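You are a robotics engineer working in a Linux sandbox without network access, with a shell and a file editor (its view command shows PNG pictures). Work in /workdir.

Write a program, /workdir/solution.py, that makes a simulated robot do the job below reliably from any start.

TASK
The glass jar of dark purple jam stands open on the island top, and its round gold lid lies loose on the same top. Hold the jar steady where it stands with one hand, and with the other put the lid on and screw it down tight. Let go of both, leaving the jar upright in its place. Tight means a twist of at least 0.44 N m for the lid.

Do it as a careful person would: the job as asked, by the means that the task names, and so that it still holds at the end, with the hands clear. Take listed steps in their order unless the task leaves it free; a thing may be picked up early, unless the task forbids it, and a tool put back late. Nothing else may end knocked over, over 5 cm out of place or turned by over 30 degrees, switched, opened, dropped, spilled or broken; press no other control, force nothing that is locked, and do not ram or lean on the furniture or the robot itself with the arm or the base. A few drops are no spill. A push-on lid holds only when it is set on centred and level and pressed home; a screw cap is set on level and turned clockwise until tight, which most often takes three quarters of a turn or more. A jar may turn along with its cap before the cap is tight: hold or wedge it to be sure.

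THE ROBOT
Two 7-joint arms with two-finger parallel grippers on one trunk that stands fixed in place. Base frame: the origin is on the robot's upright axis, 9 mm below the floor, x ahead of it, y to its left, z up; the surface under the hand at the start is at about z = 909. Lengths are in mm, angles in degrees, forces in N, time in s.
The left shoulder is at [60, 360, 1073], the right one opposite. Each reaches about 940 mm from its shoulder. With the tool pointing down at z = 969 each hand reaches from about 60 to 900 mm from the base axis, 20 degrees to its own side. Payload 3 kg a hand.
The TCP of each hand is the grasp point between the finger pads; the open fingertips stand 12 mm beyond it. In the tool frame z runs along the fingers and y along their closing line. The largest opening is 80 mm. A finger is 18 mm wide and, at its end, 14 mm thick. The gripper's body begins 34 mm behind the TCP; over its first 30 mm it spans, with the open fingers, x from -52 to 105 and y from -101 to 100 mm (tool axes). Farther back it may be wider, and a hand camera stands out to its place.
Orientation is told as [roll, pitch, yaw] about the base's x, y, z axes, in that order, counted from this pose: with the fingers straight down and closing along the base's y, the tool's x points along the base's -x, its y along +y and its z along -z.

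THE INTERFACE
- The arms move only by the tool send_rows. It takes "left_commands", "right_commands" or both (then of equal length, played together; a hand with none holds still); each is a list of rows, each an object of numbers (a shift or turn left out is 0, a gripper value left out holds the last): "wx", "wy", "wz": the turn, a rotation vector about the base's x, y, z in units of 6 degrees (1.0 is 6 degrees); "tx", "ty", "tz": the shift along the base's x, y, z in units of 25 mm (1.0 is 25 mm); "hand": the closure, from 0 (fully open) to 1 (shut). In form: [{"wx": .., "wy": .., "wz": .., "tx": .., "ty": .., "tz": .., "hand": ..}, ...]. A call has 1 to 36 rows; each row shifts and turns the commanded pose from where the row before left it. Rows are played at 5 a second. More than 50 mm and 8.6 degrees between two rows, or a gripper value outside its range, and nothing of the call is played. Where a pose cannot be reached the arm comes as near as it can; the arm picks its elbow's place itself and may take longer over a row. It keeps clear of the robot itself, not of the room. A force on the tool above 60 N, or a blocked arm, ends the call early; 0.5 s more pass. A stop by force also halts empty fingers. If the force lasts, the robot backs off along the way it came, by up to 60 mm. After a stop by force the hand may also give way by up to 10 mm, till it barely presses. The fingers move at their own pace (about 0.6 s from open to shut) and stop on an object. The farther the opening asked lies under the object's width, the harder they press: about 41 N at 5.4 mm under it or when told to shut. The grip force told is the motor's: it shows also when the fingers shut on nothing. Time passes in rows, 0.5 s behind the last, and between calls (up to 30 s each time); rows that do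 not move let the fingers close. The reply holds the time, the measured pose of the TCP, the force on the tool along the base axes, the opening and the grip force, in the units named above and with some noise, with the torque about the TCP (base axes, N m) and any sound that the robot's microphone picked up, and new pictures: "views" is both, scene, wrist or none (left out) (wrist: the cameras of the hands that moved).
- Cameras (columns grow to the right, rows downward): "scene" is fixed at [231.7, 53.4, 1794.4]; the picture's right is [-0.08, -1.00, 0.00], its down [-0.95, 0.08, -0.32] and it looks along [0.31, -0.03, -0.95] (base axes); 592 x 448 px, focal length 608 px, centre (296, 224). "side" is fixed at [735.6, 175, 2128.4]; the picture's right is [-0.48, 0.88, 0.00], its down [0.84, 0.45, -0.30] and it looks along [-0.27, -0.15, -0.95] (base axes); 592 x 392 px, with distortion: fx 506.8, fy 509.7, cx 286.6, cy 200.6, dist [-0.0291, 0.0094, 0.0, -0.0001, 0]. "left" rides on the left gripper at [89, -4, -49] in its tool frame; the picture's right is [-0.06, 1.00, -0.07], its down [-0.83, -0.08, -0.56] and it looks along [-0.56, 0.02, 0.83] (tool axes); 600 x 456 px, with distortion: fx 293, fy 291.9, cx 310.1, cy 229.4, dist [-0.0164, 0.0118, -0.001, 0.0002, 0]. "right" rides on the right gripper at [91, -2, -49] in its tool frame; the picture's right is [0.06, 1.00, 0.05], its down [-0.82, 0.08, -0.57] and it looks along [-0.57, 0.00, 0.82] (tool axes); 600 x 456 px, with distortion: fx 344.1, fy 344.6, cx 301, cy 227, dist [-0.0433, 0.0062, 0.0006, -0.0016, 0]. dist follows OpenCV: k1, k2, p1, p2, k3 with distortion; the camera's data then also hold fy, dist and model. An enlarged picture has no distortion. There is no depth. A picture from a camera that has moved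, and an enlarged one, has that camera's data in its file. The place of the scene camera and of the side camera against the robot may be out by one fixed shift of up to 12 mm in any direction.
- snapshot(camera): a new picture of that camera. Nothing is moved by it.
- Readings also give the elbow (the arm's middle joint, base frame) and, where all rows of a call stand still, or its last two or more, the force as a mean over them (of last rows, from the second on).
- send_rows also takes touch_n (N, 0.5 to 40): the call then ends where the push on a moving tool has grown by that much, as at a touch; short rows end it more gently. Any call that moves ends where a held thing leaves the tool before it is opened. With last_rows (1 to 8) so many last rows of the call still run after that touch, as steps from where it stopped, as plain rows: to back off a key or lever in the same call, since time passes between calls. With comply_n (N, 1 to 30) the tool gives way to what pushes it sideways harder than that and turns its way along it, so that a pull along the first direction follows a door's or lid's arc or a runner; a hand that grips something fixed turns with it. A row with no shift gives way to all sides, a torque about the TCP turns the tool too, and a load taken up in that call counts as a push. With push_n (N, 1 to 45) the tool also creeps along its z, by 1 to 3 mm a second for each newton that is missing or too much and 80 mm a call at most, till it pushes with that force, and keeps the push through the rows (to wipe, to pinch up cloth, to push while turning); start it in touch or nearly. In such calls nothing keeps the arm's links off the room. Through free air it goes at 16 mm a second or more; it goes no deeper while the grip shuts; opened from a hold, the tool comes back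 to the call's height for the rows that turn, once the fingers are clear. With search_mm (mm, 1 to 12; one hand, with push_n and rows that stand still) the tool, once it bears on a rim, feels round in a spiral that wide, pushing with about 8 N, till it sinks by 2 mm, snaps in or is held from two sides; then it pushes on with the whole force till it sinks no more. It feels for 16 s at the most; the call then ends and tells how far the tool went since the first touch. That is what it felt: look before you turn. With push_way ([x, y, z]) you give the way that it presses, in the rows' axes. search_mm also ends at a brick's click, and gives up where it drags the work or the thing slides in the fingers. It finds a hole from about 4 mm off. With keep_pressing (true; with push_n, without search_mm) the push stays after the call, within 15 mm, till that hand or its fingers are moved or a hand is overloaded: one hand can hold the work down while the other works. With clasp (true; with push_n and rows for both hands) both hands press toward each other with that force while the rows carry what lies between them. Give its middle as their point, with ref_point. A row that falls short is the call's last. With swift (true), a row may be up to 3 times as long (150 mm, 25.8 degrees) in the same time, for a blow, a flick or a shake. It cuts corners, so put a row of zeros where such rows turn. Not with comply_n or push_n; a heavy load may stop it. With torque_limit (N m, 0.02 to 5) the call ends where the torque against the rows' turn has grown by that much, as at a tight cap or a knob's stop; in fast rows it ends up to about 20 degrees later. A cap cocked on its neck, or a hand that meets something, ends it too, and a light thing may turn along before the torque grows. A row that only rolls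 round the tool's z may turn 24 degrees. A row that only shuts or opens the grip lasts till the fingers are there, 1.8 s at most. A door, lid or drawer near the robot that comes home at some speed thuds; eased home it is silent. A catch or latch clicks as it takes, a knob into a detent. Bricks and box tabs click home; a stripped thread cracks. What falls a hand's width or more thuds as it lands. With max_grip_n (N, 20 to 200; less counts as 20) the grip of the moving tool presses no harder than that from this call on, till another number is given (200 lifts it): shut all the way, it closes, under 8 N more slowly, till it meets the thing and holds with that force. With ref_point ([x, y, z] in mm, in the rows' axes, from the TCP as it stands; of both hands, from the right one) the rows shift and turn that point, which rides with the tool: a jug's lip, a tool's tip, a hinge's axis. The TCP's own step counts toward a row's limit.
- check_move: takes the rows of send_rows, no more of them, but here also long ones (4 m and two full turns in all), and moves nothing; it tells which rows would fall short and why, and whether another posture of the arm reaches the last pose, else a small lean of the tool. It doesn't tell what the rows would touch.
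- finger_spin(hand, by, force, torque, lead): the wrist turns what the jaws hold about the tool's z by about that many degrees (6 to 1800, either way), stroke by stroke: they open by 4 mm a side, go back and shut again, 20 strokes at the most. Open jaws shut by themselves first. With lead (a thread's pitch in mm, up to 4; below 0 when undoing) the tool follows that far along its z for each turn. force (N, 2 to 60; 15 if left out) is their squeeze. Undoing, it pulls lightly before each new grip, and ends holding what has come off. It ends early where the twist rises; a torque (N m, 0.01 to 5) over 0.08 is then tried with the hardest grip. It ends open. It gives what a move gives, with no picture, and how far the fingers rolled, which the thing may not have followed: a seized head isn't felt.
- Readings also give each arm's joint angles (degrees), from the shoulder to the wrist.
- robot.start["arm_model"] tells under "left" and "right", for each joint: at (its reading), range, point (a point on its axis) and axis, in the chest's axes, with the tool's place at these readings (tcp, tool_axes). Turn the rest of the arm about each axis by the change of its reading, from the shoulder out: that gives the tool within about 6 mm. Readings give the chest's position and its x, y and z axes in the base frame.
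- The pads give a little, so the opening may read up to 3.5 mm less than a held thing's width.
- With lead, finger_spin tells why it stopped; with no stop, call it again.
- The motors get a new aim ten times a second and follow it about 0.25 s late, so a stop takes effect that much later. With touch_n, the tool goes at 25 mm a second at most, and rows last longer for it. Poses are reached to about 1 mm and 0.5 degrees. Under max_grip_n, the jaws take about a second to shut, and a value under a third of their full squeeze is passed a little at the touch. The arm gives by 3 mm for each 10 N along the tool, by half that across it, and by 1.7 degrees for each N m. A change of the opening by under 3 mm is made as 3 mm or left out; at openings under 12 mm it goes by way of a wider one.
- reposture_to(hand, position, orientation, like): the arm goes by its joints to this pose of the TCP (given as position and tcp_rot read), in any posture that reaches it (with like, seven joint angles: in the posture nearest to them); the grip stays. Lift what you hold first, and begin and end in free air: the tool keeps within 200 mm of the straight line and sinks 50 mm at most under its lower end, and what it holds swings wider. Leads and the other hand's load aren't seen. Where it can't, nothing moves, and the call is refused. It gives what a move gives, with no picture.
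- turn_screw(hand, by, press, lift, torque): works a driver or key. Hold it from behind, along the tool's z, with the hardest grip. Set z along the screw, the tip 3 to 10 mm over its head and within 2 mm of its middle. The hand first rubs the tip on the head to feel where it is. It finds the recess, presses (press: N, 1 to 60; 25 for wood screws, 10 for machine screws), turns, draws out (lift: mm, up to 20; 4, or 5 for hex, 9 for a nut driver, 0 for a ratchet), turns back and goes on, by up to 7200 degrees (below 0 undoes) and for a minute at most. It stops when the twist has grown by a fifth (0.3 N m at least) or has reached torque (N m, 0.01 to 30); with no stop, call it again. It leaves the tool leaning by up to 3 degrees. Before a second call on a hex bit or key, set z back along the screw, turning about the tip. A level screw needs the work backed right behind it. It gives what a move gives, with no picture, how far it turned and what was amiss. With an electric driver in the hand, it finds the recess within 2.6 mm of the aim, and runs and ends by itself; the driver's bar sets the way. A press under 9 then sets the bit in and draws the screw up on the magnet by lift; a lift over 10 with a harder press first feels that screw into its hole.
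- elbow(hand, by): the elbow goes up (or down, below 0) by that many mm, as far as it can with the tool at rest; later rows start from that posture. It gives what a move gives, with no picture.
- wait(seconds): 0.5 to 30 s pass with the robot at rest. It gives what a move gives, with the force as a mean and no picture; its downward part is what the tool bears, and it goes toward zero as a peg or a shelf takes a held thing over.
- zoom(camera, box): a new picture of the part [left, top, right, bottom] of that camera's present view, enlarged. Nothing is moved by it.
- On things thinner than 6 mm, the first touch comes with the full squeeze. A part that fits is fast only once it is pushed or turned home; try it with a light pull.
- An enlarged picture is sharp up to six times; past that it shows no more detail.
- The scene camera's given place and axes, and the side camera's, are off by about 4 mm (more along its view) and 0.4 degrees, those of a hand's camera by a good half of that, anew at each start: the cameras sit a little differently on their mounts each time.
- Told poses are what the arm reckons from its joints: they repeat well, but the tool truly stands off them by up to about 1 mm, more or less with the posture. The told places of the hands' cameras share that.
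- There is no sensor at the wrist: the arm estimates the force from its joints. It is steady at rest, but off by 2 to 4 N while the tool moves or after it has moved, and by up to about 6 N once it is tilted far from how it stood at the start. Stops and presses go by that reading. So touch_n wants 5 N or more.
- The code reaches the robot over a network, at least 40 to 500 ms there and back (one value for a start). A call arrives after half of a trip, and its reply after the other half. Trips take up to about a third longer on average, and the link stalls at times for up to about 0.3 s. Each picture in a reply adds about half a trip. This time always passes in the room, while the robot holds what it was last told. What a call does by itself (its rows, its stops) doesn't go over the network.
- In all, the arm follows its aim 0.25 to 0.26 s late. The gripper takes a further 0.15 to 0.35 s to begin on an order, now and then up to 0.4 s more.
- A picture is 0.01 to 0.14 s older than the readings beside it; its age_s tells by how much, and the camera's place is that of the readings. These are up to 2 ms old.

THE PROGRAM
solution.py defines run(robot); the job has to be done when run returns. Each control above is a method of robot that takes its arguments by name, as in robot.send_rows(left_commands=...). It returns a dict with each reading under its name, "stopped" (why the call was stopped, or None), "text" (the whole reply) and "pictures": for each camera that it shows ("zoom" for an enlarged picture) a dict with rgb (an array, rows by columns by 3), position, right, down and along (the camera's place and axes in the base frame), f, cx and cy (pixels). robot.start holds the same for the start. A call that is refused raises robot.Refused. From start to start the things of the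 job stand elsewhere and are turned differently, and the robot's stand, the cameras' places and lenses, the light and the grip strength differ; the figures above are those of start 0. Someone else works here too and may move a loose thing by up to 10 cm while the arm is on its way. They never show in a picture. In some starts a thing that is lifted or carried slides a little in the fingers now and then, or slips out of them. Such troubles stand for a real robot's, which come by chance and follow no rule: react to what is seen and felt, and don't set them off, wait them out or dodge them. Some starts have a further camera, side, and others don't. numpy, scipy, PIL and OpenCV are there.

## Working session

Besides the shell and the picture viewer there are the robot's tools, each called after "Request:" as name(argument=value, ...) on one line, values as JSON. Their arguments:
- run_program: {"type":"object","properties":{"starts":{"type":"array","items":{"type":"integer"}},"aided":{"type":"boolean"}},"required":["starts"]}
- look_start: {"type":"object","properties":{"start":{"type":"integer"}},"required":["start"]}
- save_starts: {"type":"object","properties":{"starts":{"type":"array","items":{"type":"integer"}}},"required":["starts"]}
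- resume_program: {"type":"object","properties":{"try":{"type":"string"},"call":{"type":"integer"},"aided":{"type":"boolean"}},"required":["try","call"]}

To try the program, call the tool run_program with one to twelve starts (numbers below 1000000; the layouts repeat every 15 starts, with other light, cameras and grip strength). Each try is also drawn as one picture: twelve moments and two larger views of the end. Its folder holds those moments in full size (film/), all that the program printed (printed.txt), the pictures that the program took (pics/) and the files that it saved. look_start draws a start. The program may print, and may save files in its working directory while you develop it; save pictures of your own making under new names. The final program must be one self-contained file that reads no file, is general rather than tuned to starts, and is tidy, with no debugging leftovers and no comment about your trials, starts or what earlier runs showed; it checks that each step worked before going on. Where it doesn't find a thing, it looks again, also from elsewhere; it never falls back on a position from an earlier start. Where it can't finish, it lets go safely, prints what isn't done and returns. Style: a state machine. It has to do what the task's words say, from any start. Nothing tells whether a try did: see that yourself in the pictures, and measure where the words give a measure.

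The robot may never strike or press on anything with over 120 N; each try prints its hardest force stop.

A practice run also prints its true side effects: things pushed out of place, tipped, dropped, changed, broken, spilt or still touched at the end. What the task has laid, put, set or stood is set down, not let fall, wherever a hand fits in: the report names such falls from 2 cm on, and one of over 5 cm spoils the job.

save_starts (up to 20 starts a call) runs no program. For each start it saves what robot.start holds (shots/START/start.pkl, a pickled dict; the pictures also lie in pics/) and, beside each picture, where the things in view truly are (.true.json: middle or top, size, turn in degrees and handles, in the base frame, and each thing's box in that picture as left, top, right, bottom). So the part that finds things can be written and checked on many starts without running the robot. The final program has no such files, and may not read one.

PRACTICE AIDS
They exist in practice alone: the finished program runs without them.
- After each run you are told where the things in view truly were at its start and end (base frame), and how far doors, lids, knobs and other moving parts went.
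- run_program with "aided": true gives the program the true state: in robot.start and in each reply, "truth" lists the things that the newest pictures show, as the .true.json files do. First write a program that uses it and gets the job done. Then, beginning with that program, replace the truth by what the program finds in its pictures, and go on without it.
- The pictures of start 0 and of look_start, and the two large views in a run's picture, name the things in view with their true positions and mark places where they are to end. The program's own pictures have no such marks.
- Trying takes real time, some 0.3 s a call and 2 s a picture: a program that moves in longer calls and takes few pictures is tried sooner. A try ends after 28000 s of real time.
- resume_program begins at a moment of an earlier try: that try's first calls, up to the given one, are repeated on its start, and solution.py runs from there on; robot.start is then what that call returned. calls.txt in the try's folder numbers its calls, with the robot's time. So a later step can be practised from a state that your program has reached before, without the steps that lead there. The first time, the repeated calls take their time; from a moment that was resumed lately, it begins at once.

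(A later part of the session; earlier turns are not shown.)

Request:
resume_program(try="runs/026_start53", call=36, aided=true)

```text
start 53: the program ran to its end; ended at 96 s after 12 calls; force stops 0; side effects: food is still touched; food/cap is still touched; picture: runs/027_start53/film.png
truly, at the start (base frame, mm): blueberry jam jar middle [700.0, -50.0, 1011.0], turned 148.0 degrees; lid middle [600.0, 191.0, 961.0], turned -62.0 degrees
truly, at the end (base frame, mm): blueberry jam jar middle [701.0, -50.0, 1011.0], turned 148.0 degrees; lid middle [701.0, -50.0, 1068.0], turned 2.0 degrees; felt pad middle [808.0, -187.0, 955.0], turned -138.0 degrees; felt pad middle [841.0, -199.0, 955.0], turned -64.0 degrees; felt pad backing card middle [829.0, -213.0, 953.0], turned -110.0 degrees; left island drawer middle [673.0, -29.0, 788.0], slid to 0.0 (shut 0.0, open 352.0); jewelled tray foot middle [933.0, 130.0, 990.0], turned -77.0 degrees; bare wooden block middle [798.0, -329.0, 973.0], turned -56.0 degrees; felt pad middle [1001.0, 46.0, 971.0], turned 149.0 degrees; felt pad middle [977.0, 139.0, 971.0], turned 112.0 degrees; felt pad middle [1058.0, -119.0, 971.0], turned -174.0 degrees; marble tray middle [1073.0, -22.0, 961.0], turned -73.0 degrees; marble care sticker middle [1083.0, -50.0, 970.0], turned 107.0 degrees; jewelled tray foot middle [1038.0, -226.0, 990.0], turned -75.0 degrees; felt pad middle [1083.0, 71.0, 971.0], turned 38.0 degrees; gold wooden block middle [971.0, -335.0, 973.0], turned -73.0 degrees
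truly, parts that move: left island drawer slides from 0 (shut) to 352 (open) mm: 0 at the start, 0 to 0 on the way, 0 at the end
[('jar', [701.0, -50.0, 1011.0], 148.0, 0), ('lid', [701.0, -50.0, 1068.0], 20.0, 0)]
still l [697.9 -35.4 1021.3] F[4 -4 4] M[0.08 0.23 -0.24] w77.6 58 r [700.3 -49.9 1074.9] F[1 -0 -0] M[0.02 0.45 0.04] w66.6 58 None
open l [697.7 -34.8 1021.2] F[4 -2 4] M[-0.07 0.17 -0.22] w77.6 58 r [701.2 -50.2 1074.7] F[0 0 0] M[-0.02 0.22 0.07] w79.7 0 None
[('jar', [701.0, -50.0, 1011.0], 148.0, 0), ('lid', [701.0, -50.0, 1068.0], 20.0, 0)]
shut l [697.6 -35.0 1021.2] F[4 -3 3] M[-0.05 0.20 -0.22] w77.6 57 r [701.1 -50.6 1075.1] F[-0 1 1] M[0.09 0.21 0.05] w66.5 58 None
[('jar', [701.0, -50.0, 1011.0], 148.0, 0), ('lid', [701.0, -50.0, 1068.0], 20.0, 0)]
turn l [697.7 -35.0 1021.2] F[3 -2 4] M[-0.07 0.20 -0.23] w77.6 58 r [701.0 -50.3 1075.0] F[1 -0 2] M[-0.09 0.24 0.03] w66.5 58 None
[('jar', [701.0, -50.0, 1011.0], 148.0, 0), ('lid', [701.0, -50.0, 1068.0], 14.0, 0)]
turn l [697.7 -35.0 1021.2] F[4 -2 4] M[-0.07 0.18 -0.23] w77.6 58 r [701.1 -50.6 1074.8] F[1 -0 2] M[0.11 0.36 0.11] w66.5 58 None
[('jar', [701.0, -50.0, 1011.0], 148.0, 0), ('lid', [701.0, -50.0, 1068.0], 8.0, 0)]
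turn l [697.7 -35.0 1021.2] F[4 -3 4] M[-0.04 0.17 -0.22] w77.6 58 r [700.9 -50.4 1074.7] F[1 -0 0] M[0.04 0.47 0.15] w66.5 57 None
[('jar', [701.0, -50.0, 1011.0], 148.0, 0), ('lid', [701.0, -50.0, 1068.0], 2.0, 0)]
```

Request:
resume_program(try="runs/026_start53", call=42, aided=true)

```text
start 53: the program ran to its end; ended at 106 s after 12 calls; force stops 0; side effects: food is still touched; food/cap is still touched; picture: runs/028_start53/film.png
truly, at the start (base frame, mm): blueberry jam jar middle [700.0, -50.0, 1011.0], turned 148.0 degrees; lid middle [600.0, 191.0, 961.0], turned -62.0 degrees
truly, at the end (base frame, mm): blueberry jam jar middle [695.0, -45.0, 1012.0], turned 145.0 degrees; lid middle [690.0, -38.0, 1071.0], turned 14.0 degrees; felt pad middle [796.0, -221.0, 955.0], turned -101.0 degrees; felt pad backing card middle [829.0, -213.0, 953.0], turned -110.0 degrees; left island drawer middle [673.0, -29.0, 788.0], slid to 0.0 (shut 0.0, open 352.0); felt pad middle [829.0, -233.0, 955.0], turned -27.0 degrees; jewelled tray foot middle [933.0, 130.0, 990.0], turned -77.0 degrees; bare wooden block middle [798.0, -329.0, 973.0], turned -56.0 degrees; felt pad middle [1001.0, 46.0, 971.0], turned 149.0 degrees; felt pad middle [977.0, 139.0, 971.0], turned 112.0 degrees; felt pad middle [1058.0, -119.0, 971.0], turned -174.0 degrees; jewelled tray foot middle [1038.0, -226.0, 990.0], turned -75.0 degrees; marble tray middle [1073.0, -22.0, 961.0], turned -73.0 degrees; gold wooden block middle [971.0, -335.0, 973.0], turned -73.0 degrees; felt pad middle [1083.0, 71.0, 971.0], turned 38.0 degrees; felt pad middle [1084.0, -208.0, 971.0], turned -100.0 degrees
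truly, parts that move: left island drawer slides from 0 (shut) to 352 (open) mm: 0 at the start, 0 to 0 on the way, 0 at the end
[('jar', [697.0, -50.0, 1011.0], 146.0, 0), ('lid', [693.0, -46.0, 1071.0], 16.0, 0)]
still l [694.5 -35.1 1021.5] F[-0 -2 5] M[-0.25 0.26 -1.34] w77.6 58 r [703.4 -52.9 1072.6] F[5 -3 2] M[0.06 0.36 1.03] w66.5 55 None
open l [695.9 -35.6 1021.2] F[5 -2 3] M[0.11 0.14 -0.44] w77.6 58 r [704.6 -54.0 1072.6] F[0 -0 0] M[0.12 0.20 0.09] w79.9 0 None
[('jar', [698.0, -50.0, 1011.0], 146.0, 0), ('lid', [694.0, -46.0, 1071.0], 16.0, 0)]
shut l [694.8 -35.8 1021.2] F[0 -4 2] M[-0.11 -0.25 0.29] w77.6 58 r [705.8 -55.1 1072.6] F[4 0 0] M[-0.01 0.31 -0.49] w66.5 58 None
[('jar', [697.0, -51.0, 1011.0], 146.0, 0), ('lid', [693.0, -46.0, 1071.0], 15.0, 0)]
turn l [692.7 -33.4 1021.7] F[-11 6 4] M[-0.24 -0.36 -0.85] w77.6 58 r [706.9 -57.6 1073.5] F[16 -11 2] M[0.00 0.43 0.20] w60.1 48 None
[('jar', [695.0, -48.0, 1011.0], 145.0, 2), ('lid', [689.0, -42.0, 1071.0], 15.0, 2)]
turn l [692.3 -30.6 1022.0] F[-14 10 5] M[-0.48 -0.49 -0.50] w77.6 58 r [708.8 -61.1 1075.0] F[18 -15 5] M[0.03 0.47 0.18] w52.8 56 None
[('jar', [695.0, -46.0, 1012.0], 146.0, 2), ('lid', [689.0, -39.0, 1071.0], 15.0, 2)]
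turn l [692.5 -29.9 1021.9] F[-15 13 7] M[-0.53 -0.42 -1.17] w77.6 58 r [708.4 -62.4 1075.7] F[16 -20 5] M[0.02 0.45 0.69] w50.3 52 None
[('jar', [695.0, -45.0, 1012.0], 145.0, 3), ('lid', [690.0, -38.0, 1071.0], 14.0, 3)]
```

```bash
cd /workdir && cat dev/sol.py
```

```text
"""Screw the gold lid onto the jam jar: one hand holds the jar, the other puts the lid on.

The job is a state machine (class Job). Both things are found in the pictures of the hands'
cameras by their round edges. Lengths are in mm, angles in degrees and twists in N m, in the
base frame unless said otherwise.
"""
from collections import Counter, namedtuple
from enum import Enum, auto
from itertools import product

import cv2
import numpy as np
from scipy.spatial.transform import Rotation

UP = np.array([0.0, 0.0, 1.0])
STILL = np.zeros(3)

# ---------------------------------------------------------------- the robot

SHOULDER = np.array([60.0, 360.0, 1073.0])      # the left one
PARK = np.array([350.0, 500.0, 1300.0])         # where the left hand is out of the way
ARM_LENGTH, WRIST_OFFSET, TOOL_LENGTH = 719.0, 88.0, 207.0
FULL_OPENING = 80.0
FINGERTIP = 12.3                                # beyond the TCP
FINGERS_DOWN = np.diag([-1.0, 1.0, -1.0])

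# Opposite corners of boxes round the open fingers, palm, cable box, camera and wrist (tool frame).
HAND_BOXES = [((-10, 40, -34), (10, 56, 12)), ((-10, -56, -34), (10, -40, 12)),
              ((-31, -101, -100), (31, 101, -34)), ((-52, -18, -80), (-31, 18, -44)),
              ((31, -20, -85), (109, 20, -47)), ((-50, -50, -140), (50, 50, -100))]

# Sharp edges of one fully open finger (tool frame); in its camera all are lighter on the same side.
FINGER_EDGES = np.array([
    [[9.9, 48.0, 8.3], [9.9, 48.0, -6.7]], [[10.9, 46.0, -7.6], [-8.1, 47.3, -6.5]],
    [[-8.1, 47.0, -6.15], [-8.1, 38.9, -5.95]], [[9.9, 37.0, 7.95], [9.9, 47.5, 8.15]],
    [[9.9, 52.9, -6.7], [9.9, 52.9, 8.0]], [[10.9, 58.7, -15.2], [10.9, 53.4, -7.2]]])

# ---------------------------------------------------------------- the things

# Proportions, in units of the thing's own radius, which lies within radii. A ring is (radius,
# height, half of the arc that shows), a wall is (radius, lower end, upper end).
Shape = namedtuple("Shape", "radii height rings walls")
JAR = Shape((28, 45), 2.87,
            [(0.738, 2.845, 180), (0.77, 2.70, 90), (0.786, 2.40, 90), (0.96, 2.04, 90),
             (0.99, 1.72, 90), (0.92, 1.655, 180), (1.01, 0.31, 90), (1.0, 0.18, 90)],
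            [(1.0, 0.3, 1.9)])
LID = Shape((24, 39), 0.46,
            [(0.945, 0.452, 180), (0.752, 0.453, 180), (0.454, 0.437, 180), (0.975, 0.05, 90)], [])

# An upright round thing: the middle of its underside, its radius and how much of its outline shows.
Thing = namedtuple("Thing", "foot radius score")

# ---------------------------------------------------------------- the job

TIGHT = 0.44            # the twist that the task asks for
TWIST_AIM = 0.9         # leaves room for the error of the arms' estimate
LEAST_TURN = 200        # a lid that binds sooner sits cocked
MOST_TURN = 800         # a lid that has not bound by then has missed the thread
PITCH = 4.0             # of the thread
HALF_STROKE = 45        # the lid hand clears the holding hand within this turn either way
FINE = 0.8              # about as near as the arms come to a pose
MOST_SETBACKS = 8
SURVEY_SHIFTS = [(0, 0), (70, -130), (70, 130), (-70, -260), (-70, 260)]


class Trouble(Exception):
    """A step did not work; the message says what was seen or felt."""


# ---------------------------------------------------------------- geometry

def heading(angle):
    a = np.radians(angle)
    return np.stack([np.cos(a), np.sin(a), 0 * a], -1)


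def azimuth(vector):
    return np.degrees(np.arctan2(vector[1], vector[0]))


def unit(vectors):
    return vectors / (np.linalg.norm(vectors, axis=-1, keepdims=True) + 1e-9)


def level_distance(a, b):
    return np.linalg.norm((a - b)[..., :2], axis=-1)


def at_height(points, z):
    return points * [1, 1, 0] + z * UP


def turn_between(axes, to_axes):
    return Rotation.from_matrix(to_axes @ axes.T).as_rotvec(degrees=True)


def downward(yaw, lean=0.0):
    """Tool axes with the fingers down, leaning so that they point along the yaw a little."""
    return Rotation.from_euler("yz", [-lean, yaw], degrees=True).as_matrix() @ FINGERS_DOWN


def sideways(angle, dip=0.0):
    """Tool axes with the fingers pointing along that heading and the camera on top."""
    z = heading(angle) * np.cos(np.radians(dip)) - UP * np.sin(np.radians(dip))
    y = heading(angle - 90)
    return np.column_stack([np.cross(y, z), y, z])


def plane(middle, half_size, step):
    """Points of a level grid; rows run along x and columns along y."""
    x, y = [np.arange(-half, half + step / 2, step) for half in half_size]
    return np.stack(np.meshgrid(x, y, [0.0], indexing="ij"), -1)[:, :, 0] + middle


def rim(jar):
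    return jar.foot + JAR.height * jar.radius * UP


def hand_clearance(position, axes, jar):
    """The gap between the jar and an open hand that comes straight down to this pose."""
    cube = np.mgrid[0:1:9j, 0:1:9j, 0:1:9j].reshape(3, -1).T
    points = np.vstack([low + cube * np.subtract(high, low) for low, high in HAND_BOXES])
    points = points @ axes.T + position
    return np.maximum(level_distance(points, jar.foot) - jar.radius, points[:, 2] - rim(jar)[2]).min()


def cheapest(grid, cost, allowed):
    if not allowed.any():
        raise Trouble("no free place for the lid is in reach")
    return grid[allowed][np.argmin(cost[allowed])]


def maximise(score, start, span, counts, rounds=6):
    """Grid search within span of start, ever finer; score takes many parameter rows at once."""
    best, span = np.array(start, float), np.array(span, float)
    counts, low, high = np.where(span > 0, counts, 1), best - span, best + span
    for _ in range(rounds):
        grid = np.meshgrid(*[np.linspace(-1, 1, n) for n in counts], indexing="ij")
        grid = np.clip(best + span * np.stack(grid, -1).reshape(-1, len(best)), low, high)
        values = score(grid)
        best = grid[np.argmax(values)]
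        span, counts = span * 2.4 / np.maximum(counts - 1, 4), np.minimum(counts, 5)
    return best, float(values.max())


# ---------------------------------------------------------------- seeing

def blur(image, sigma):
    return cv2.GaussianBlur(image.astype(np.float32), (0, 0), sigma)


def sample(image, pixels):
    """The image at these pixels, NaN outside it."""
    flat = pixels.reshape(-1, 2).astype(np.float32)
    rows = np.pad(flat, ((0, -len(flat) % 1024), (0, 0))).reshape(-1, 1024, 2)
    values = cv2.remap(image, rows, None, cv2.INTER_LINEAR, borderValue=(np.nan,) * 4)
    return values.reshape(-1, image.shape[2])[:len(flat)].reshape(*pixels.shape[:-1], -1)


class View:
    """A picture with its camera."""

    def __init__(self, picture, shift=0.0):
        self.place = np.array(picture["position"], float) + shift
        self.axes = np.array([picture[name] for name in ("right", "down", "along")], float)
        self.focal = np.array([picture["f"], picture.get("fy", picture["f"])])
        self.centre = np.array([picture["cx"], picture["cy"]]) - 0.5
        self.dist = picture.get("dist", np.zeros(5))
        self.rgb = blur(picture["rgb"], 0.7) + 4
        dx, dy = [cv2.Sobel(np.sqrt(self.rgb), -1, *order) / 8 for order in ((1, 0), (0, 1))]
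        xx, yy, xy = (dx * dx).sum(2), (dy * dy).sum(2), (dx * dy).sum(2)
        # The direction of the edge at each pixel as a doubled angle, with its strength evened out.
        self.edges = blur(np.dstack([yy - xx, -2 * xy]) / (xx + yy + 0.05)[..., None] ** 0.75, 0.8)

    def project(self, points):
        local = (points - self.place) @ self.axes.T
        x, y = [np.clip(local[..., i] / np.maximum(local[..., 2], 1e-3), -2, 2) for i in (0, 1)]
        r2 = np.minimum(x * x + y * y, 3)
        k1, k2, p1, p2, k3 = self.dist
        gain = 1 + r2 * (k1 + r2 * (k2 + r2 * k3)) + 2 * p1 * y + 2 * p2 * x
        return np.stack([x * gain + p2 * r2, y * gain + p1 * r2], -1) * self.focal + self.centre

    def colour(self, points):
        return sample(self.rgb, self.project(points))

    def edge_along(self, points, tangents):
        """How strongly the picture's edges follow the tangents; about zero on mere texture."""
        pixels = self.project(points)
        u, v = np.moveaxis(unit(self.project(points + 0.1 * tangents) - pixels), -1, 0)
        edge = np.nan_to_num(sample(self.edges, pixels))
        return edge[..., 0] * (u * u - v * v) + edge[..., 1] * 2 * u * v

    def ignore(self, points):
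        """Blank the edges within the hull of these points."""
        mask = np.zeros(self.rgb.shape[:2], np.uint8)
        cv2.fillConvexPoly(mask, cv2.convexHull(self.project(points).astype(np.int32)), 1)
        self.edges[mask > 0] = 0


def camera_shift(shots):
    """How far a hand's camera sits off its told place (tool frame), by its own open fingers."""
    edges = np.concatenate([FINGER_EDGES, FINGER_EDGES[:, ::-1] * [1, -1, 1]])
    points = edges[:, :1] + (edges[:, 1:] - edges[:, :1]) * np.linspace(0.15, 0.85, 8)[:, None]

    def contrast(shifts):
        total = 0
        for view, position, axes in shots:
            tone = np.sqrt(blur(view.rgb, 1))
            pixels = view.project((points - shifts[:, None, None]) @ axes.T + position)
            across = unit(pixels[..., -1:, ::-1] - pixels[..., :1, ::-1]) * [1, -1]
            step = np.nan_to_num(sample(tone, pixels + across) - sample(tone, pixels - across))
            total = total + np.arcsinh(step.mean((-1, -2))).mean(-1)
        return total

    return maximise(contrast, [0, 0, 0], [9, 9, 9], 19)[0]


def grain(view, grid):
    """The fine grain of the picture on a grid, at even contrast; zero where it is out of view."""
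    grey = np.log(view.colour(grid).sum(-1))
    seen = np.isfinite(grey)
    grey = np.nan_to_num(grey)
    fine = (grey - blur(grey, 3) / (blur(seen, 3) + 1e-6)) * seen
    return fine / np.sqrt(blur(fine * fine, 4) + 1e-5)


def agreement(pair, grid):
    """Where two cameras side by side see the same grain, allowing for a small error in their aim."""
    first, second = [grain(view, grid) for view in pair]
    return max((first * np.roll(second, rows, 0) for rows in range(-2, 3)), key=np.mean)


def top_height(pair, middle):
    """The height at which the island top's grain agrees in both views, or None."""
    grid = plane(at_height(middle, 0), (240, 330), 3)
    best, value = maximise(lambda rows: np.array([agreement(pair, grid + z * UP).mean() for z in rows]),
                           [920], [180], 95, rounds=4)
    return best[0] if value > 0.15 else None


class Ground:
    """A map of the island top without the lid: the room on its bare parts, and where things may stand."""

    def __init__(self, pair, middle, lid):
        step = 3
        self.grid = plane(middle, (330, 700), step)
        agree = agreement(pair, self.grid)
        _, labels, stats, _ = cv2.connectedComponentsWithStats(np.uint8(blur(agree, 3) > 0.3))
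        bare = np.uint8(labels == 1 + np.argmax(stats[1:, cv2.CC_STAT_AREA]))
        bare[level_distance(self.grid, lid.foot) < lid.radius + 30] = 1
        top = cv2.fillConvexPoly(np.zeros_like(bare), cv2.convexHull(cv2.findNonZero(bare)), 1)
        self.room = cv2.distanceTransform(bare, cv2.DIST_L2, 5) * step
        self.clutter = np.where(agree == 0, 0.2, top > bare)


def outline(shape, to_camera, radius):
    """Points (for a radius of 1) and tangents of the shape's edges that show from that side."""
    side = azimuth(to_camera)
    points, tangents = [], []
    for r, z, arc in shape.rings:
        angles = side + np.arange(5 - arc, arc, 10.0)
        points.append(r * heading(angles) + z * UP)
        tangents.append(heading(angles + 90))
    for r, low, high in shape.walls:
        graze = np.degrees(np.arccos(r * radius / max(np.hypot(*to_camera[:2]), r * radius)))
        for angle in (side - graze, side + graze):
            points.append(r * heading(angle) + np.linspace(low, high, 16)[:, None] * UP)
            tangents.append(np.tile(UP, (16, 1)))
    return np.vstack(points), np.vstack(tangents)


def fit(shape, views, guess, aside, height=0.0, size=0.0):
    """Lay the shape on the edges in the views, within these distances of the guess."""
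    outlines = [outline(shape, view.place - guess.foot, guess.radius) for view in views]

    def strengths(rows):
        return np.hstack([view.edge_along(rows[:, None, :3] + rows[:, None, 3:] * points, tangents)
                          for view, (points, tangents) in zip(views, outlines)])

    def score(rows):
        parts = np.array_split(rows, 1 + len(rows) // 1000)
        return np.concatenate([strengths(part).mean(1) for part in parts])

    span = np.array([aside, aside, height, size])
    step = np.mean([np.linalg.norm(view.place - guess.foot) for view in views]) / 150
    counts = np.maximum(2 * np.ceil(span / step).astype(int) + 1, 5)
    best, _ = maximise(score, [*guess.foot, guess.radius], span, counts)
    return Thing(best[:3], best[3], float(np.clip(strengths(best[None]) / 0.3, -1, 1).mean()))


def fit_any_size(shape, view, foot, aside):
    low, high = shape.radii
    return fit(shape, [view], Thing(foot, (low + high) / 2, 0), aside, size=(high - low) / 2)


def peaks(values, grid, count):
    """The grid points of the highest local maxima."""
    tops = np.argwhere((values >= cv2.dilate(values, np.ones((21, 21)))) & (values > 0.02))
    order = np.argsort(-values[tuple(tops.T)])[:count]
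    return grid[tuple(tops[order].T)]


def likely_jars(view, grid):
    """Jars laid on the dark purple patches of one view, as the jam's surface or as its side."""
    red, green, blue = np.moveaxis(np.log(view.colour(grid + 60 * UP)), -1, 0)
    purple = red + blue - 2 * green
    jam = np.minimum(purple - np.nanmedian(purple), blue - green + 0.1)
    jam = np.clip(jam / 0.3, 0, 1) * (green < np.nanmedian(green))
    return [fit_any_size(JAR, view, foot + beyond * heading(azimuth(foot - view.place)), 18)
            for foot in peaks(blur(np.nan_to_num(jam), 8), grid, 4) for beyond in (0, 32)]


def likely_lids(view, grid):
    """Lids laid on the round golden patches of one view."""
    top = grid + 14 * UP
    x, y = np.mgrid[-20:21, -20:21] * (grid[1, 0, 0] - grid[0, 0, 0])
    r2 = x * x + y * y + 1e-9
    ring = (r2 > 18 ** 2) & (r2 < 36 ** 2)
    rounds = sum(cv2.filter2D(view.edge_along(top, heading(angle)), -1, wave * ring / r2 / ring.sum())
                 for angle, wave in ((0, y * y - x * x), (45, -2 * x * y)))
    red, green, blue = np.moveaxis(np.nan_to_num(view.colour(top)), -1, 0)
    golden = blur((green > 1.2 * blue) & (red > 0.9 * green), 7) > 0.6
    return [fit_any_size(LID, view, foot, 9) for foot in peaks(rounds * golden, grid, 5)]


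def confirmed(shape, guesses, views, least_score):
    """The guess on which two of the views agree best, or None."""
    found = []
    for guess in [guess for guess in guesses if guess.score > 0.4]:
        ranked = sorted(views, key=lambda view: -fit(shape, [view], guess, 8).score)
        thing = fit(shape, ranked[:2], guess, 8, height=8, size=3)
< truncated lines 333-612 >
...leans=[0])
        return State.HOLD_JAR

    def hold_jar(self):
        """Come in from the side, looking at the jar at each halt, and shut on its body."""
        holder, along, views = self.holder, heading(self.approach), []
        holder.park()
        self.stand_by()
        for back, above, dip in ((130, 130, 20), (80, 40, 0), (45, 0, 0)):
            position = self.hold_point() - back * along + above * UP
            if above:
                holder.go(position, sideways(self.approach, dip))
            else:
                holder.go_guarded(position)
            views.append(holder.look())
            seen = fit(JAR, views[-1:], self.jar, 18 if dip else 7, size=2)
            if seen.score < 0.5:
                raise Trouble("the jar is no longer where it was seen")
            self.jar = seen if dip else fit(JAR, views, seen, 4, height=2, size=1)
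        holder.go(self.hold_point() - 30 * along, sideways(self.approach), step=10, within=FINE)
        holder.go_guarded(self.hold_point())
        holder.grasp("jar", self.jar.radius)
        seen = fit(JAR, [holder.look()], self.jar, 8)
        if seen.score < 0.25 or (seen.foot - holder.position) @ along > 20:
            raise Trouble("the jar does not sit deep enough between the fingers")
        self.jar = seen
        return State.SEAT_LID if self.seat is None else State.LIFT_OFF

    def seat_lid(self):
        """Find the neck from two sides, feel the height of its rim and let the lid sink over it."""
        capper, views = self.capper, []
        for turn in (-HALF_STROKE, HALF_STROKE):
            capper.go(rim(self.jar) + 35 * UP, self.capper_axes(turn), step=20)
            views.append(capper.look())
            edge = capper.position + (self.lid.radius + 3) * heading(np.arange(0, 360, 10))
            views[-1].ignore(np.vstack([edge + 2 * UP, edge - 18 * UP]))
        seen = fit(JAR, views, self.jar, 5, height=2)
        if seen.score < 0.3:
            raise Trouble("the jar's neck does not show under the lid")
        self.jar, axes = seen, self.capper_axes(HALF_STROKE)
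        on_rim = rim(self.jar) - axes @ self.lid_in_hand
        off_centre = on_rim + 7 * heading(self.approach - HALF_STROKE)
        capper.go(off_centre + 12 * UP, axes, step=6)
        if not capper.feel(off_centre - 12 * UP, step=1.2):
            raise Trouble("the lid did not meet the jar's rim")
        rim_height = capper.position[2]
        capper.go(capper.position + 4 * UP, axes, within=2)
        capper.go(at_height(on_rim, rim_height + 3), axes, within=FINE)

        def sunk():
            return capper.position[2] < rim_height - 0.15 * self.jar.radius

        capper.feel(at_height(on_rim, rim_height - 16), step=1.2)
        if not sunk():
            capper.send([{}] * 6, push_n=8)
        if not sunk():
            capper.send([{}] * 3, push_n=8, search_mm=6)
        if not sunk():
            raise Trouble("the lid does not sink over the neck")
        middle = capper.position + capper.axes @ self.lid_in_hand
        self.seat = at_height(middle, min(capper.position[2], rim(self.jar)[2] + 7))
        return State.SCREW

    def screw(self):
        """One clockwise stroke; slower once the lid may come tight."""
        if self.turned > MOST_TURN:
            raise Trouble("the lid turns without getting tight")
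        self.regrip(HALF_STROKE)
        if not self.turn(84 if self.turned < LEAST_TURN else 60):
            return State.SCREW
        if self.turned >= LEAST_TURN:
            return State.TIGHTEN
        if self.turn(10):
            raise Trouble(f"the lid binds after only {self.turned:.0f} degrees")
        return State.SCREW

    def tighten(self):
        """Turn on in small steps, reading the twist at both hands, till it is well past tight."""
        twist = 0.0
        for turn in (35, 20, 5):
            self.regrip(turn)
            slack = self.felt_twist()
            for _ in range(12):
                before = self.capper.axes
                self.capper.send(rows_for(STILL, -1.5 * UP, 2) + [{}] * 3)
                self.turned -= turn_between(before, self.capper.axes)[2]
                twist = max(twist, self.felt_twist() - slack)
                if twist >= TWIST_AIM:
                    break
            if twist < TIGHT:
                return State.SCREW
            if twist >= TWIST_AIM:
                break
        self.twist = twist
        return State.RELEASE

    def release(self):
        """Let go of the jar while the lid hand steadies it, then of the lid, and look at the result."""
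        self.regrip(0)
        self.leave_jar()
        self.capper.open()
        self.capper.rise_to(self.clear_height)
        jar = fit(JAR, [self.holder.look()], self.jar, 10)
        on_neck = self.lid._replace(foot=rim(jar) - 0.33 * jar.radius * UP)
        lid = fit(LID, [self.capper.look()], on_neck, 6, height=3)
        if lid.score < 0.4 or jar.score < 0.4:
            print("Not confirmed: the last pictures do not show the jar upright with its lid level.")
        return State.LEAVE

    def leave(self):
        self.withdraw()
        print(f"The lid went on by {self.turned:.0f} degrees, to a twist of about {self.twist:.2f} N m.")
        return State.END

    def recover(self):
        """Get back to where the job can go on."""
        if self.twist is not None:
            return State.LEAVE
        if self.seat is not None and self.holder.holds and self.setbacks[-1].state is not State.LIFT_OFF:
            return State.LIFT_OFF
        self.withdraw()
        return State.SURVEY

    def lift_off(self):
        """Turn a lid that did not go on well back out of the thread and take it off the neck."""
        self.capper.open()
        self.capper.go(at_height(self.seat, self.clear_height), self.capper_axes(-HALF_STROKE), step=20)
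        self.capper.go_guarded(self.seat)
        while self.turned > -20:
            self.regrip(-HALF_STROKE)
            self.capper.send(rows_for(UP * PITCH / 4, 90 * UP, 15))
            self.turned -= 90
        self.regrip(0)
        self.turned = 0.0
        if self.capper.feel(self.seat + 15 * UP, force=12):
            raise Trouble("the lid does not come off the neck")
        self.seat, self.grip_axes, self.lid_in_hand = None, self.capper_axes(0), FINGERTIP * UP
        self.capper.rise_to(self.clear_height)
        return State.SEAT_LID

    def give_up(self):
        """Let go safely and say what is left undone."""
        for _ in range(3):
            try:
                self.withdraw()
                break
            except Trouble as trouble:
                print(f"GIVE_UP: {trouble}")
        undone = "the lid is not screwed down tight" if self.twist is None else "the hands may not be clear"
        print(f"Not done: {undone} ({self.setbacks[-1].reason}).")
        return State.END

    # ------------------------------------------------------------ choices

    def grips(self, hands, leans):
        """The ways (hand, axes) to take the lid where it lies, best first."""
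        ways = []
        for hand, lean, swing in product(hands, leans, range(-150, 101, 10)):
            axes = downward(hand.bearing(self.lid.foot) + hand.side * swing, lean)
            spare = hand.spare_reach(self.lid.foot + 50 * UP, axes)
            gap = hand_clearance(self.lid.foot + FINGERTIP * UP, axes, self.jar)
            if spare > 10 and gap > 8:
                cost = abs(swing + 20) + 10 * max(0, 30 - gap) + 10 * abs(lean) + max(0, 60 - spare)
                ways.append((cost, hand, axes))
        return [way[1:] for way in sorted(ways, key=lambda way: way[0])]

    def free_spot(self):
        """A bare place near the lid's old one that the lid hand reaches, best far from the jar."""
        grid = at_height(self.ground.grid, self.jar.foot[2])
        to_jar = level_distance(grid, self.jar.foot)
        allowed = ((self.ground.room > 45) & (to_jar > 150) & (self.capper.spare_reach(grid + 50 * UP) > 30)
                   & (self.carrier.spare_reach(grid + 50 * UP, self.grip_axes) > 20))
        cost = (level_distance(grid, self.lid.foot) - 3 * np.minimum(to_jar, 250)
                - 3 * np.minimum(self.ground.room, 90))
        return cheapest(grid, cost, allowed)

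    def waiting_place(self):
        """On the lid's way, on the side of the jar away from the holder, and best over the bare top."""
        grid = at_height(self.ground.grid, self.clear_height)
        to_jar = level_distance(grid, self.jar.foot)
        allowed = ((to_jar > 130) & ((grid - self.jar.foot) @ heading(self.approach) > 0.3 * to_jar)
                   & (self.capper.spare_reach(grid) > 10))
        cost = level_distance(grid, self.lid.foot) + 2 * to_jar - 3 * np.minimum(self.ground.room, 90)
        return cheapest(grid, cost, allowed)

    def clutter_toward(self, approach):
        """The share of the top under the holder's way in that is not known to be bare."""
        offsets = self.ground.grid - self.jar.foot
        back, aside = -offsets @ heading(approach), offsets @ heading(approach + 90)
        under = (back > 45) & (back < 320) & (np.abs(aside) < 115)
        return (self.ground.clutter * (np.hypot(back, aside) > 110))[under].mean()

    def hold_point(self):
        """The holder's TCP at the jar: a wide jar is taken nearer to the fingertips."""
        short = np.interp(2 * self.jar.radius, [77, 80, 82], [10.5, 14, 18])
        return self.jar.foot + max(58, 1.72 * self.jar.radius) * UP - short * heading(self.approach)

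    # ------------------------------------------------------------ moves

    def come_over(self, hand, point, axes):
        """Park the other hand and bring this one over the point."""
        next(other for other in self.hands if other is not hand).park()
        over = hand.within_reach(at_height(point, self.clear_height), axes)
        hand.go(over, axes, step=20 if hand.holds else 35)

    def pick_up(self, hands, leans):
        """Come down over the lid, looking twice, feel for the top, shut and lift."""
        grips = self.grips(hands, leans)
        if not grips:
            raise Trouble("neither hand can get at the lid")
        hand, axes = grips[0]
        self.come_over(hand, self.lid.foot, axes)
        views = [hand.look()]
        lid = fit(LID, views, self.lid, 16, size=3)
        if lid.score > 0.5:
            hand.go_guarded(lid.foot + 55 * UP)
            views.append(hand.look())
            lid = fit(LID, views, lid, 8, height=14, size=2)
        if min(fit(LID, [view], lid, 1).score for view in views) < 0.5:
            raise Trouble("the lid is no longer where it was seen")
        lowest = FINGERTIP * abs(axes[2, 2]) + 9 * abs(axes[2, 0])
        grip = at_height(lid.foot - 6 * axes[:, 2], lid.foot[2] + lowest)
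        hand.go(grip + 24 * UP, axes, step=10, within=1)
        if not hand.feel(grip - 12 * UP) or hand.position[2] > grip[2] + 6:
            raise Trouble("the fingertips did not come down on the top beside the lid")
        top = hand.position[2] - lowest
        self.lid = fit(LID, views, lid._replace(foot=at_height(lid.foot, top)), 4, height=1, size=1.5)
        self.jar = self.jar._replace(foot=at_height(self.jar.foot, top))
        hand.go(at_height(self.lid.foot - 6 * axes[:, 2], top + lowest + 1.5), axes, within=FINE)
        self.grip_axes, self.lid_in_hand = axes, (self.lid.foot - hand.position) @ axes * [1, 0, 1]
        self.turned = 0.0
        hand.grasp("lid", self.lid.radius)
        hand.rise_to(self.clear_height)

    def lay_down(self):
        """Set the held lid down at a free spot and leave it once the top bears it."""
        hand, spot = self.carrier, self.free_spot()
        self.ground.room[level_distance(self.ground.grid, spot) < 60] = 0
        resting = spot - self.grip_axes @ self.lid_in_hand
        self.come_over(hand, resting, self.grip_axes)
        hand.go_guarded(resting + 20 * UP)
        if not hand.feel(resting - 20 * UP):
            raise Trouble("the lid did not meet the top")
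        hand.open()
        hand.rise_to(self.clear_height)
        hand.park()

    def stand_by(self):
        self.capper.go(self.waiting_place(), self.capper_axes(0), step=20)

    def regrip(self, turn):
        """Let the lid lie free on the neck and take it again, level and centred."""
        if self.capper.holds:
            self.capper.open(2 * self.lid.radius + 12)
        position = self.seat - UP * PITCH * np.clip(self.turned, 0, 300) / 360
        self.capper.go(position, self.capper_axes(turn), within=FINE)
        self.capper.grasp("lid", self.lid.radius)

    def turn(self, angle):
        """Turn the lid clockwise under a light push and tell whether it bound."""
        before = self.capper.axes
        pace = 6 if self.turned < LEAST_TURN and angle > 20 else 2.5
        rows = rows_for(STILL, -angle * UP, round(angle / pace))
        stopped = self.capper.send(rows, push_n=6, torque_limit=0.6)
        self.turned -= turn_between(before, self.capper.axes)[2]
        return bool(stopped)

    def felt_twist(self):
        """The lid hand and the holder feel the same twist, opposite ways round."""
        return float(self.capper.reading("moment")[2] - self.holder.reading("moment")[2]) / 2

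    def leave_jar(self):
        """Open the holder and draw it back. Glass may cling to a pad: wipe it off, and see that it stays."""
        holder, along, across = self.holder, heading(self.approach), heading(self.approach + 90)

        def gap(jar):
            return (jar.foot - holder.position) @ along

        holder.open()
        if gap(self.jar) < 25:
            dip = 0.9 * across
            holder.send(rows_for(2.5 * across - 3 * UP, dip, 3) + rows_for(-5 * across - 3 * UP, dip, 4)
                        + rows_for(2.5 * across, STILL, 2))
            holder.go(holder.position - 30 * along, step=6)
            seen = fit(JAR, [holder.look()], self.jar._replace(foot=self.jar.foot - 15 * along), 22)
            if seen.score > 0.4 and gap(seen) < 25:
                holder.go(holder.position + 30 * along, step=6)
                raise Trouble("the jar clings to a finger")
        holder.go(holder.position - max(0, 90 - gap(self.jar)) * along, step=10)

    def withdraw(self):
        """From wherever they are, empty both hands without dropping anything and park them."""
        if self.jar is not None:
            for hand in self.hands:
                if hand.points_down():
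                    if hand.holds is None or self.seat is not None:
                        hand.open()
                    hand.rise_to(self.clear_height)
            if not self.holder.points_down():
                self.leave_jar()
                self.stand_by()
                self.holder.go(self.hold_point() - 130 * heading(self.approach) + 130 * UP)
            if self.carrier:
                self.lay_down()
        self.holder.park()
        self.capper.park()


def run(robot):
    Job(robot).run()
```

```bash
cd /workdir && cat mk.sh dev/log.py tmp/ed.py tmp/st.py tmp/exp_head.py; ls runs | tail -30; ls dev tmp
```

```text
#!/bin/sh
# builds the dev version: clean source + logging (+ optional hook file)
cd /workdir; cat dev/sol.py dev/log.py $1 > solution.py; python -c "import solution"; awk 'length>110' dev/sol.py


# ---- development logging (not part of the final program)
import pickle as _pk, sys as _sys, traceback as _tb
def run(robot):
    L=open('log.txt','w'); PICS=[]; S={}
    def who():
        f=_sys._getframe(2); n=[]
        while f and f.f_code.co_name!='run':
            if f.f_code.co_name not in('send','call','picture','<genexpr>','<listcomp>') and f.f_code.co_name not in n: n.append(f.f_code.co_name)
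            f=f.f_back
        return '.'.join(n[::-1])
    def V(a,p=1): return '['+' '.join(f'{x:.{p}f}' for x in a)+']'
    class W:
        start=robot.start; Refused=robot.Refused
        def send_rows(s,**k):
            if 'HOOK' in globals(): HOOK(robot,S['job'],who(),k)
            o=robot.send_rows(**k)
            ex=[l[:70] for l in o['text'].split('\n') if not l.startswith(('left','right','time','chest','head'))]
            for h,g in(('left','right'),('right','left')):
                if h+'_commands' in k: print(f"{o['time']:6.1f} {who()} {h[0].upper()} {V(o[h+'_position'])} {V(o[h+'_tcp_rot'])} F{V(o[h+'_force'],0)} Mz {o[h+'_moment'][2]} {o[g+'_moment'][2]} w{o[h+'_width']} {o[h+'_finger_force']:.0f}",*ex,file=L,flush=True)
            return o
        def snapshot(s,camera):
            o=robot.snapshot(camera=camera); T=o.get('truth') or []; T=T['things'] if isinstance(T,dict) else T
            T={t['name'][-3:]:t for t in T if t['name'] in('lid','blueberry jam jar')}
            h=[h for h in S['job'].arms.hands if h.name==camera][0]
            PICS.append(dict(o['pictures'][camera],cam=camera,tag=who(),pose=(h.position,h.axes),truth=T,shift=h.camera_shift))
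            print('       pic',len(PICS)-1,camera,*[f"{k}{V(t['centre'],0)} tilt{t['tilt']} yaw{t['yaw']:.0f}" for k,t in T.items()],file=L,flush=True)
            return o
    f0=globals()['fit']
    def f1(shape,views,guess,aside,**k):
        t=f0(shape,views,guess,aside,**k); w=who()
        if not w.startswith('survey'): print(f"       fit {w} {'JAR' if shape is JAR else 'LID'} n{len(views)} {V(t.foot)} r{t.radius:.1f} s{t.score:.2f}",file=L,flush=True)
        return t
    c0=globals()['confirmed']
    def c1(shape,*a):
        t=c0(shape,*a); print('       found','JAR' if shape is JAR else 'LID',t and f"{V(t.foot)} r{t.radius:.1f} s{t.score:.2f}",file=L,flush=True); return t
    globals().update(fit=f1,confirmed=c1)
    try:
        S['job']=Job(W())
        if 'SETUP' in globals(): SETUP(robot,S['job'])
        S['job'].run()
    finally:
        globals().update(fit=f0,confirmed=c0); _pk.dump(PICS,open('Q.pkl','wb')); L.close()
class Ed:
    def __init__(s,p='/workdir/dev/sol.py'): s.p=p; s.s=open(p).read()
    def r(s,a,b):
        assert s.s.count(a)==1,(s.s.count(a),a); s.s=s.s.replace(a,b)
    def between(s,a,b,new):
        assert s.s.count(a)==1,(s.s.count(a),a); i=s.s.index(a); j=s.s.index(b,i+1); s.s=s.s[:i]+new+s.s[j:]
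    def save(s): open(s.p,'w').write(s.s)
import sys,re,glob
for d in sorted(sum([glob.glob(f'/workdir/runs/{a}_start*') for a in sys.argv[1:]],[]),key=lambda d:int(d.split('start')[1])):
    L=open(d+'/log.txt').read().split('\n')
    sc=lambda key:' '.join(l.split(' s')[-1][1:] for l in L if key in l)
    grip=[l.split()[-1] for l in L if 'hold_jar.grasp' in l]
    seat=[('search'+re.search(r'touch: (\[.*?\])',l).group(1) if 'first touch' in l else 'push') for l in L if re.match(r' *[\d.]+ seat_lid(\.call)? ',l)]
    slips=[l.split()[1].replace('.call','')+l[l.index(' ['):l.index(']')+1] for l in L if 'left the tool' in l]
    jar=[]
    for l in L:
        m=re.search(r'jar\[(\S+) (\S+) \S+\] tilt(\S+) yaw(\S+)',l)
        if m and (not jar or jar[-1][1]!=m.groups()): jar.append((l.split()[1],m.groups()))
    print(d.split('/')[-1],'g',*grip,'| hold',sc('fit hold_jar JAR n1'),'| seat',sc('fit seat_lid'),*seat,'| T',sum(bool(re.match(r' *[\d.]+ tighten(\.call)? ',l)) for l in L),'| rel',sc('fit release'),sc('fit leave'),'|',*slips)
    if jar: print('      ',' '.join(f"{i}:{g[0]},{g[1]},{g[3]}" for i,g in jar))
    import pickle
    Q=pickle.load(open(d+'/Q.pkl','rb')); T=Q[-1]['truth']
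    if 'lid' in T and 'jar' in T: print('       lid-jar',[a-b for a,b in zip(T['lid']['centre'][:2],T['jar']['centre'][:2])],'lidtop-jartop',T['lid']['foot_top_z'][1]-T['jar']['foot_top_z'][1],'tilt',T['lid']['tilt'])
import numpy as np
def run(robot):
    def V(a,p=1): return '['+' '.join(f'{x:.{p}f}' for x in a)+']'
    def s(tag,**k):
        o=robot.send_rows(**k)
        print(tag,*[f"{h[0]} {V(o[h+'_position'])} F{V(o[h+'_force'],0)} M{V(o[h+'_moment'],2)} w{o[h+'_width']} {o[h+'_finger_force']:.0f}" for h in('left','right')],o['stopped'])
    def t(c):
        o=robot.snapshot(camera=c); T=o.get('truth') or []; T=T['things'] if isinstance(T,dict) else T
        print([(t['name'][-3:],t['centre'],t['yaw'],t['tilt']) for t in T if t['name'] in('lid','blueberry jam jar')])
021_start26
022_start26
023_start26
024_start26
025_start26
025_start30
025_start31
025_start32
025_start33
025_start34
025_start35
025_start36
025_start37
025_start38
025_start39
025_start41
026_start40
026_start42
026_start43
026_start44
026_start45
026_start46
026_start47
026_start48
026_start49
026_start50
026_start53
026_start56
027_start53
028_start53
dev:
base.py
data.py
e1.py
e2.py
e3.py
e4.py
e5.py
e6.py
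e7.py
e8.py
e9.py
kin.py
log.py
see.py
sol.py
sol_v1.py
v.py
x.py

tmp:
C.pkl
a.jpg
a.png
b.jpg
cal.pkl
cal.py
cal2.py
cal3.py
cal4.py
d1.py
ed.py
exp_head.py
f1.py
f2.py
f3.py
ik1.py
ik2.py
left0.png
left9.png
m.py
mont.py
p1.py
pm.py
right0.png
right9.png
scene0.png
scene18.png
scene9.png
seg.pkl
side0.png
side9.png
st.py
t1.py
t2.py
t3.py
t4.py
t5.py
t6.py
t7.py
tr.py
```

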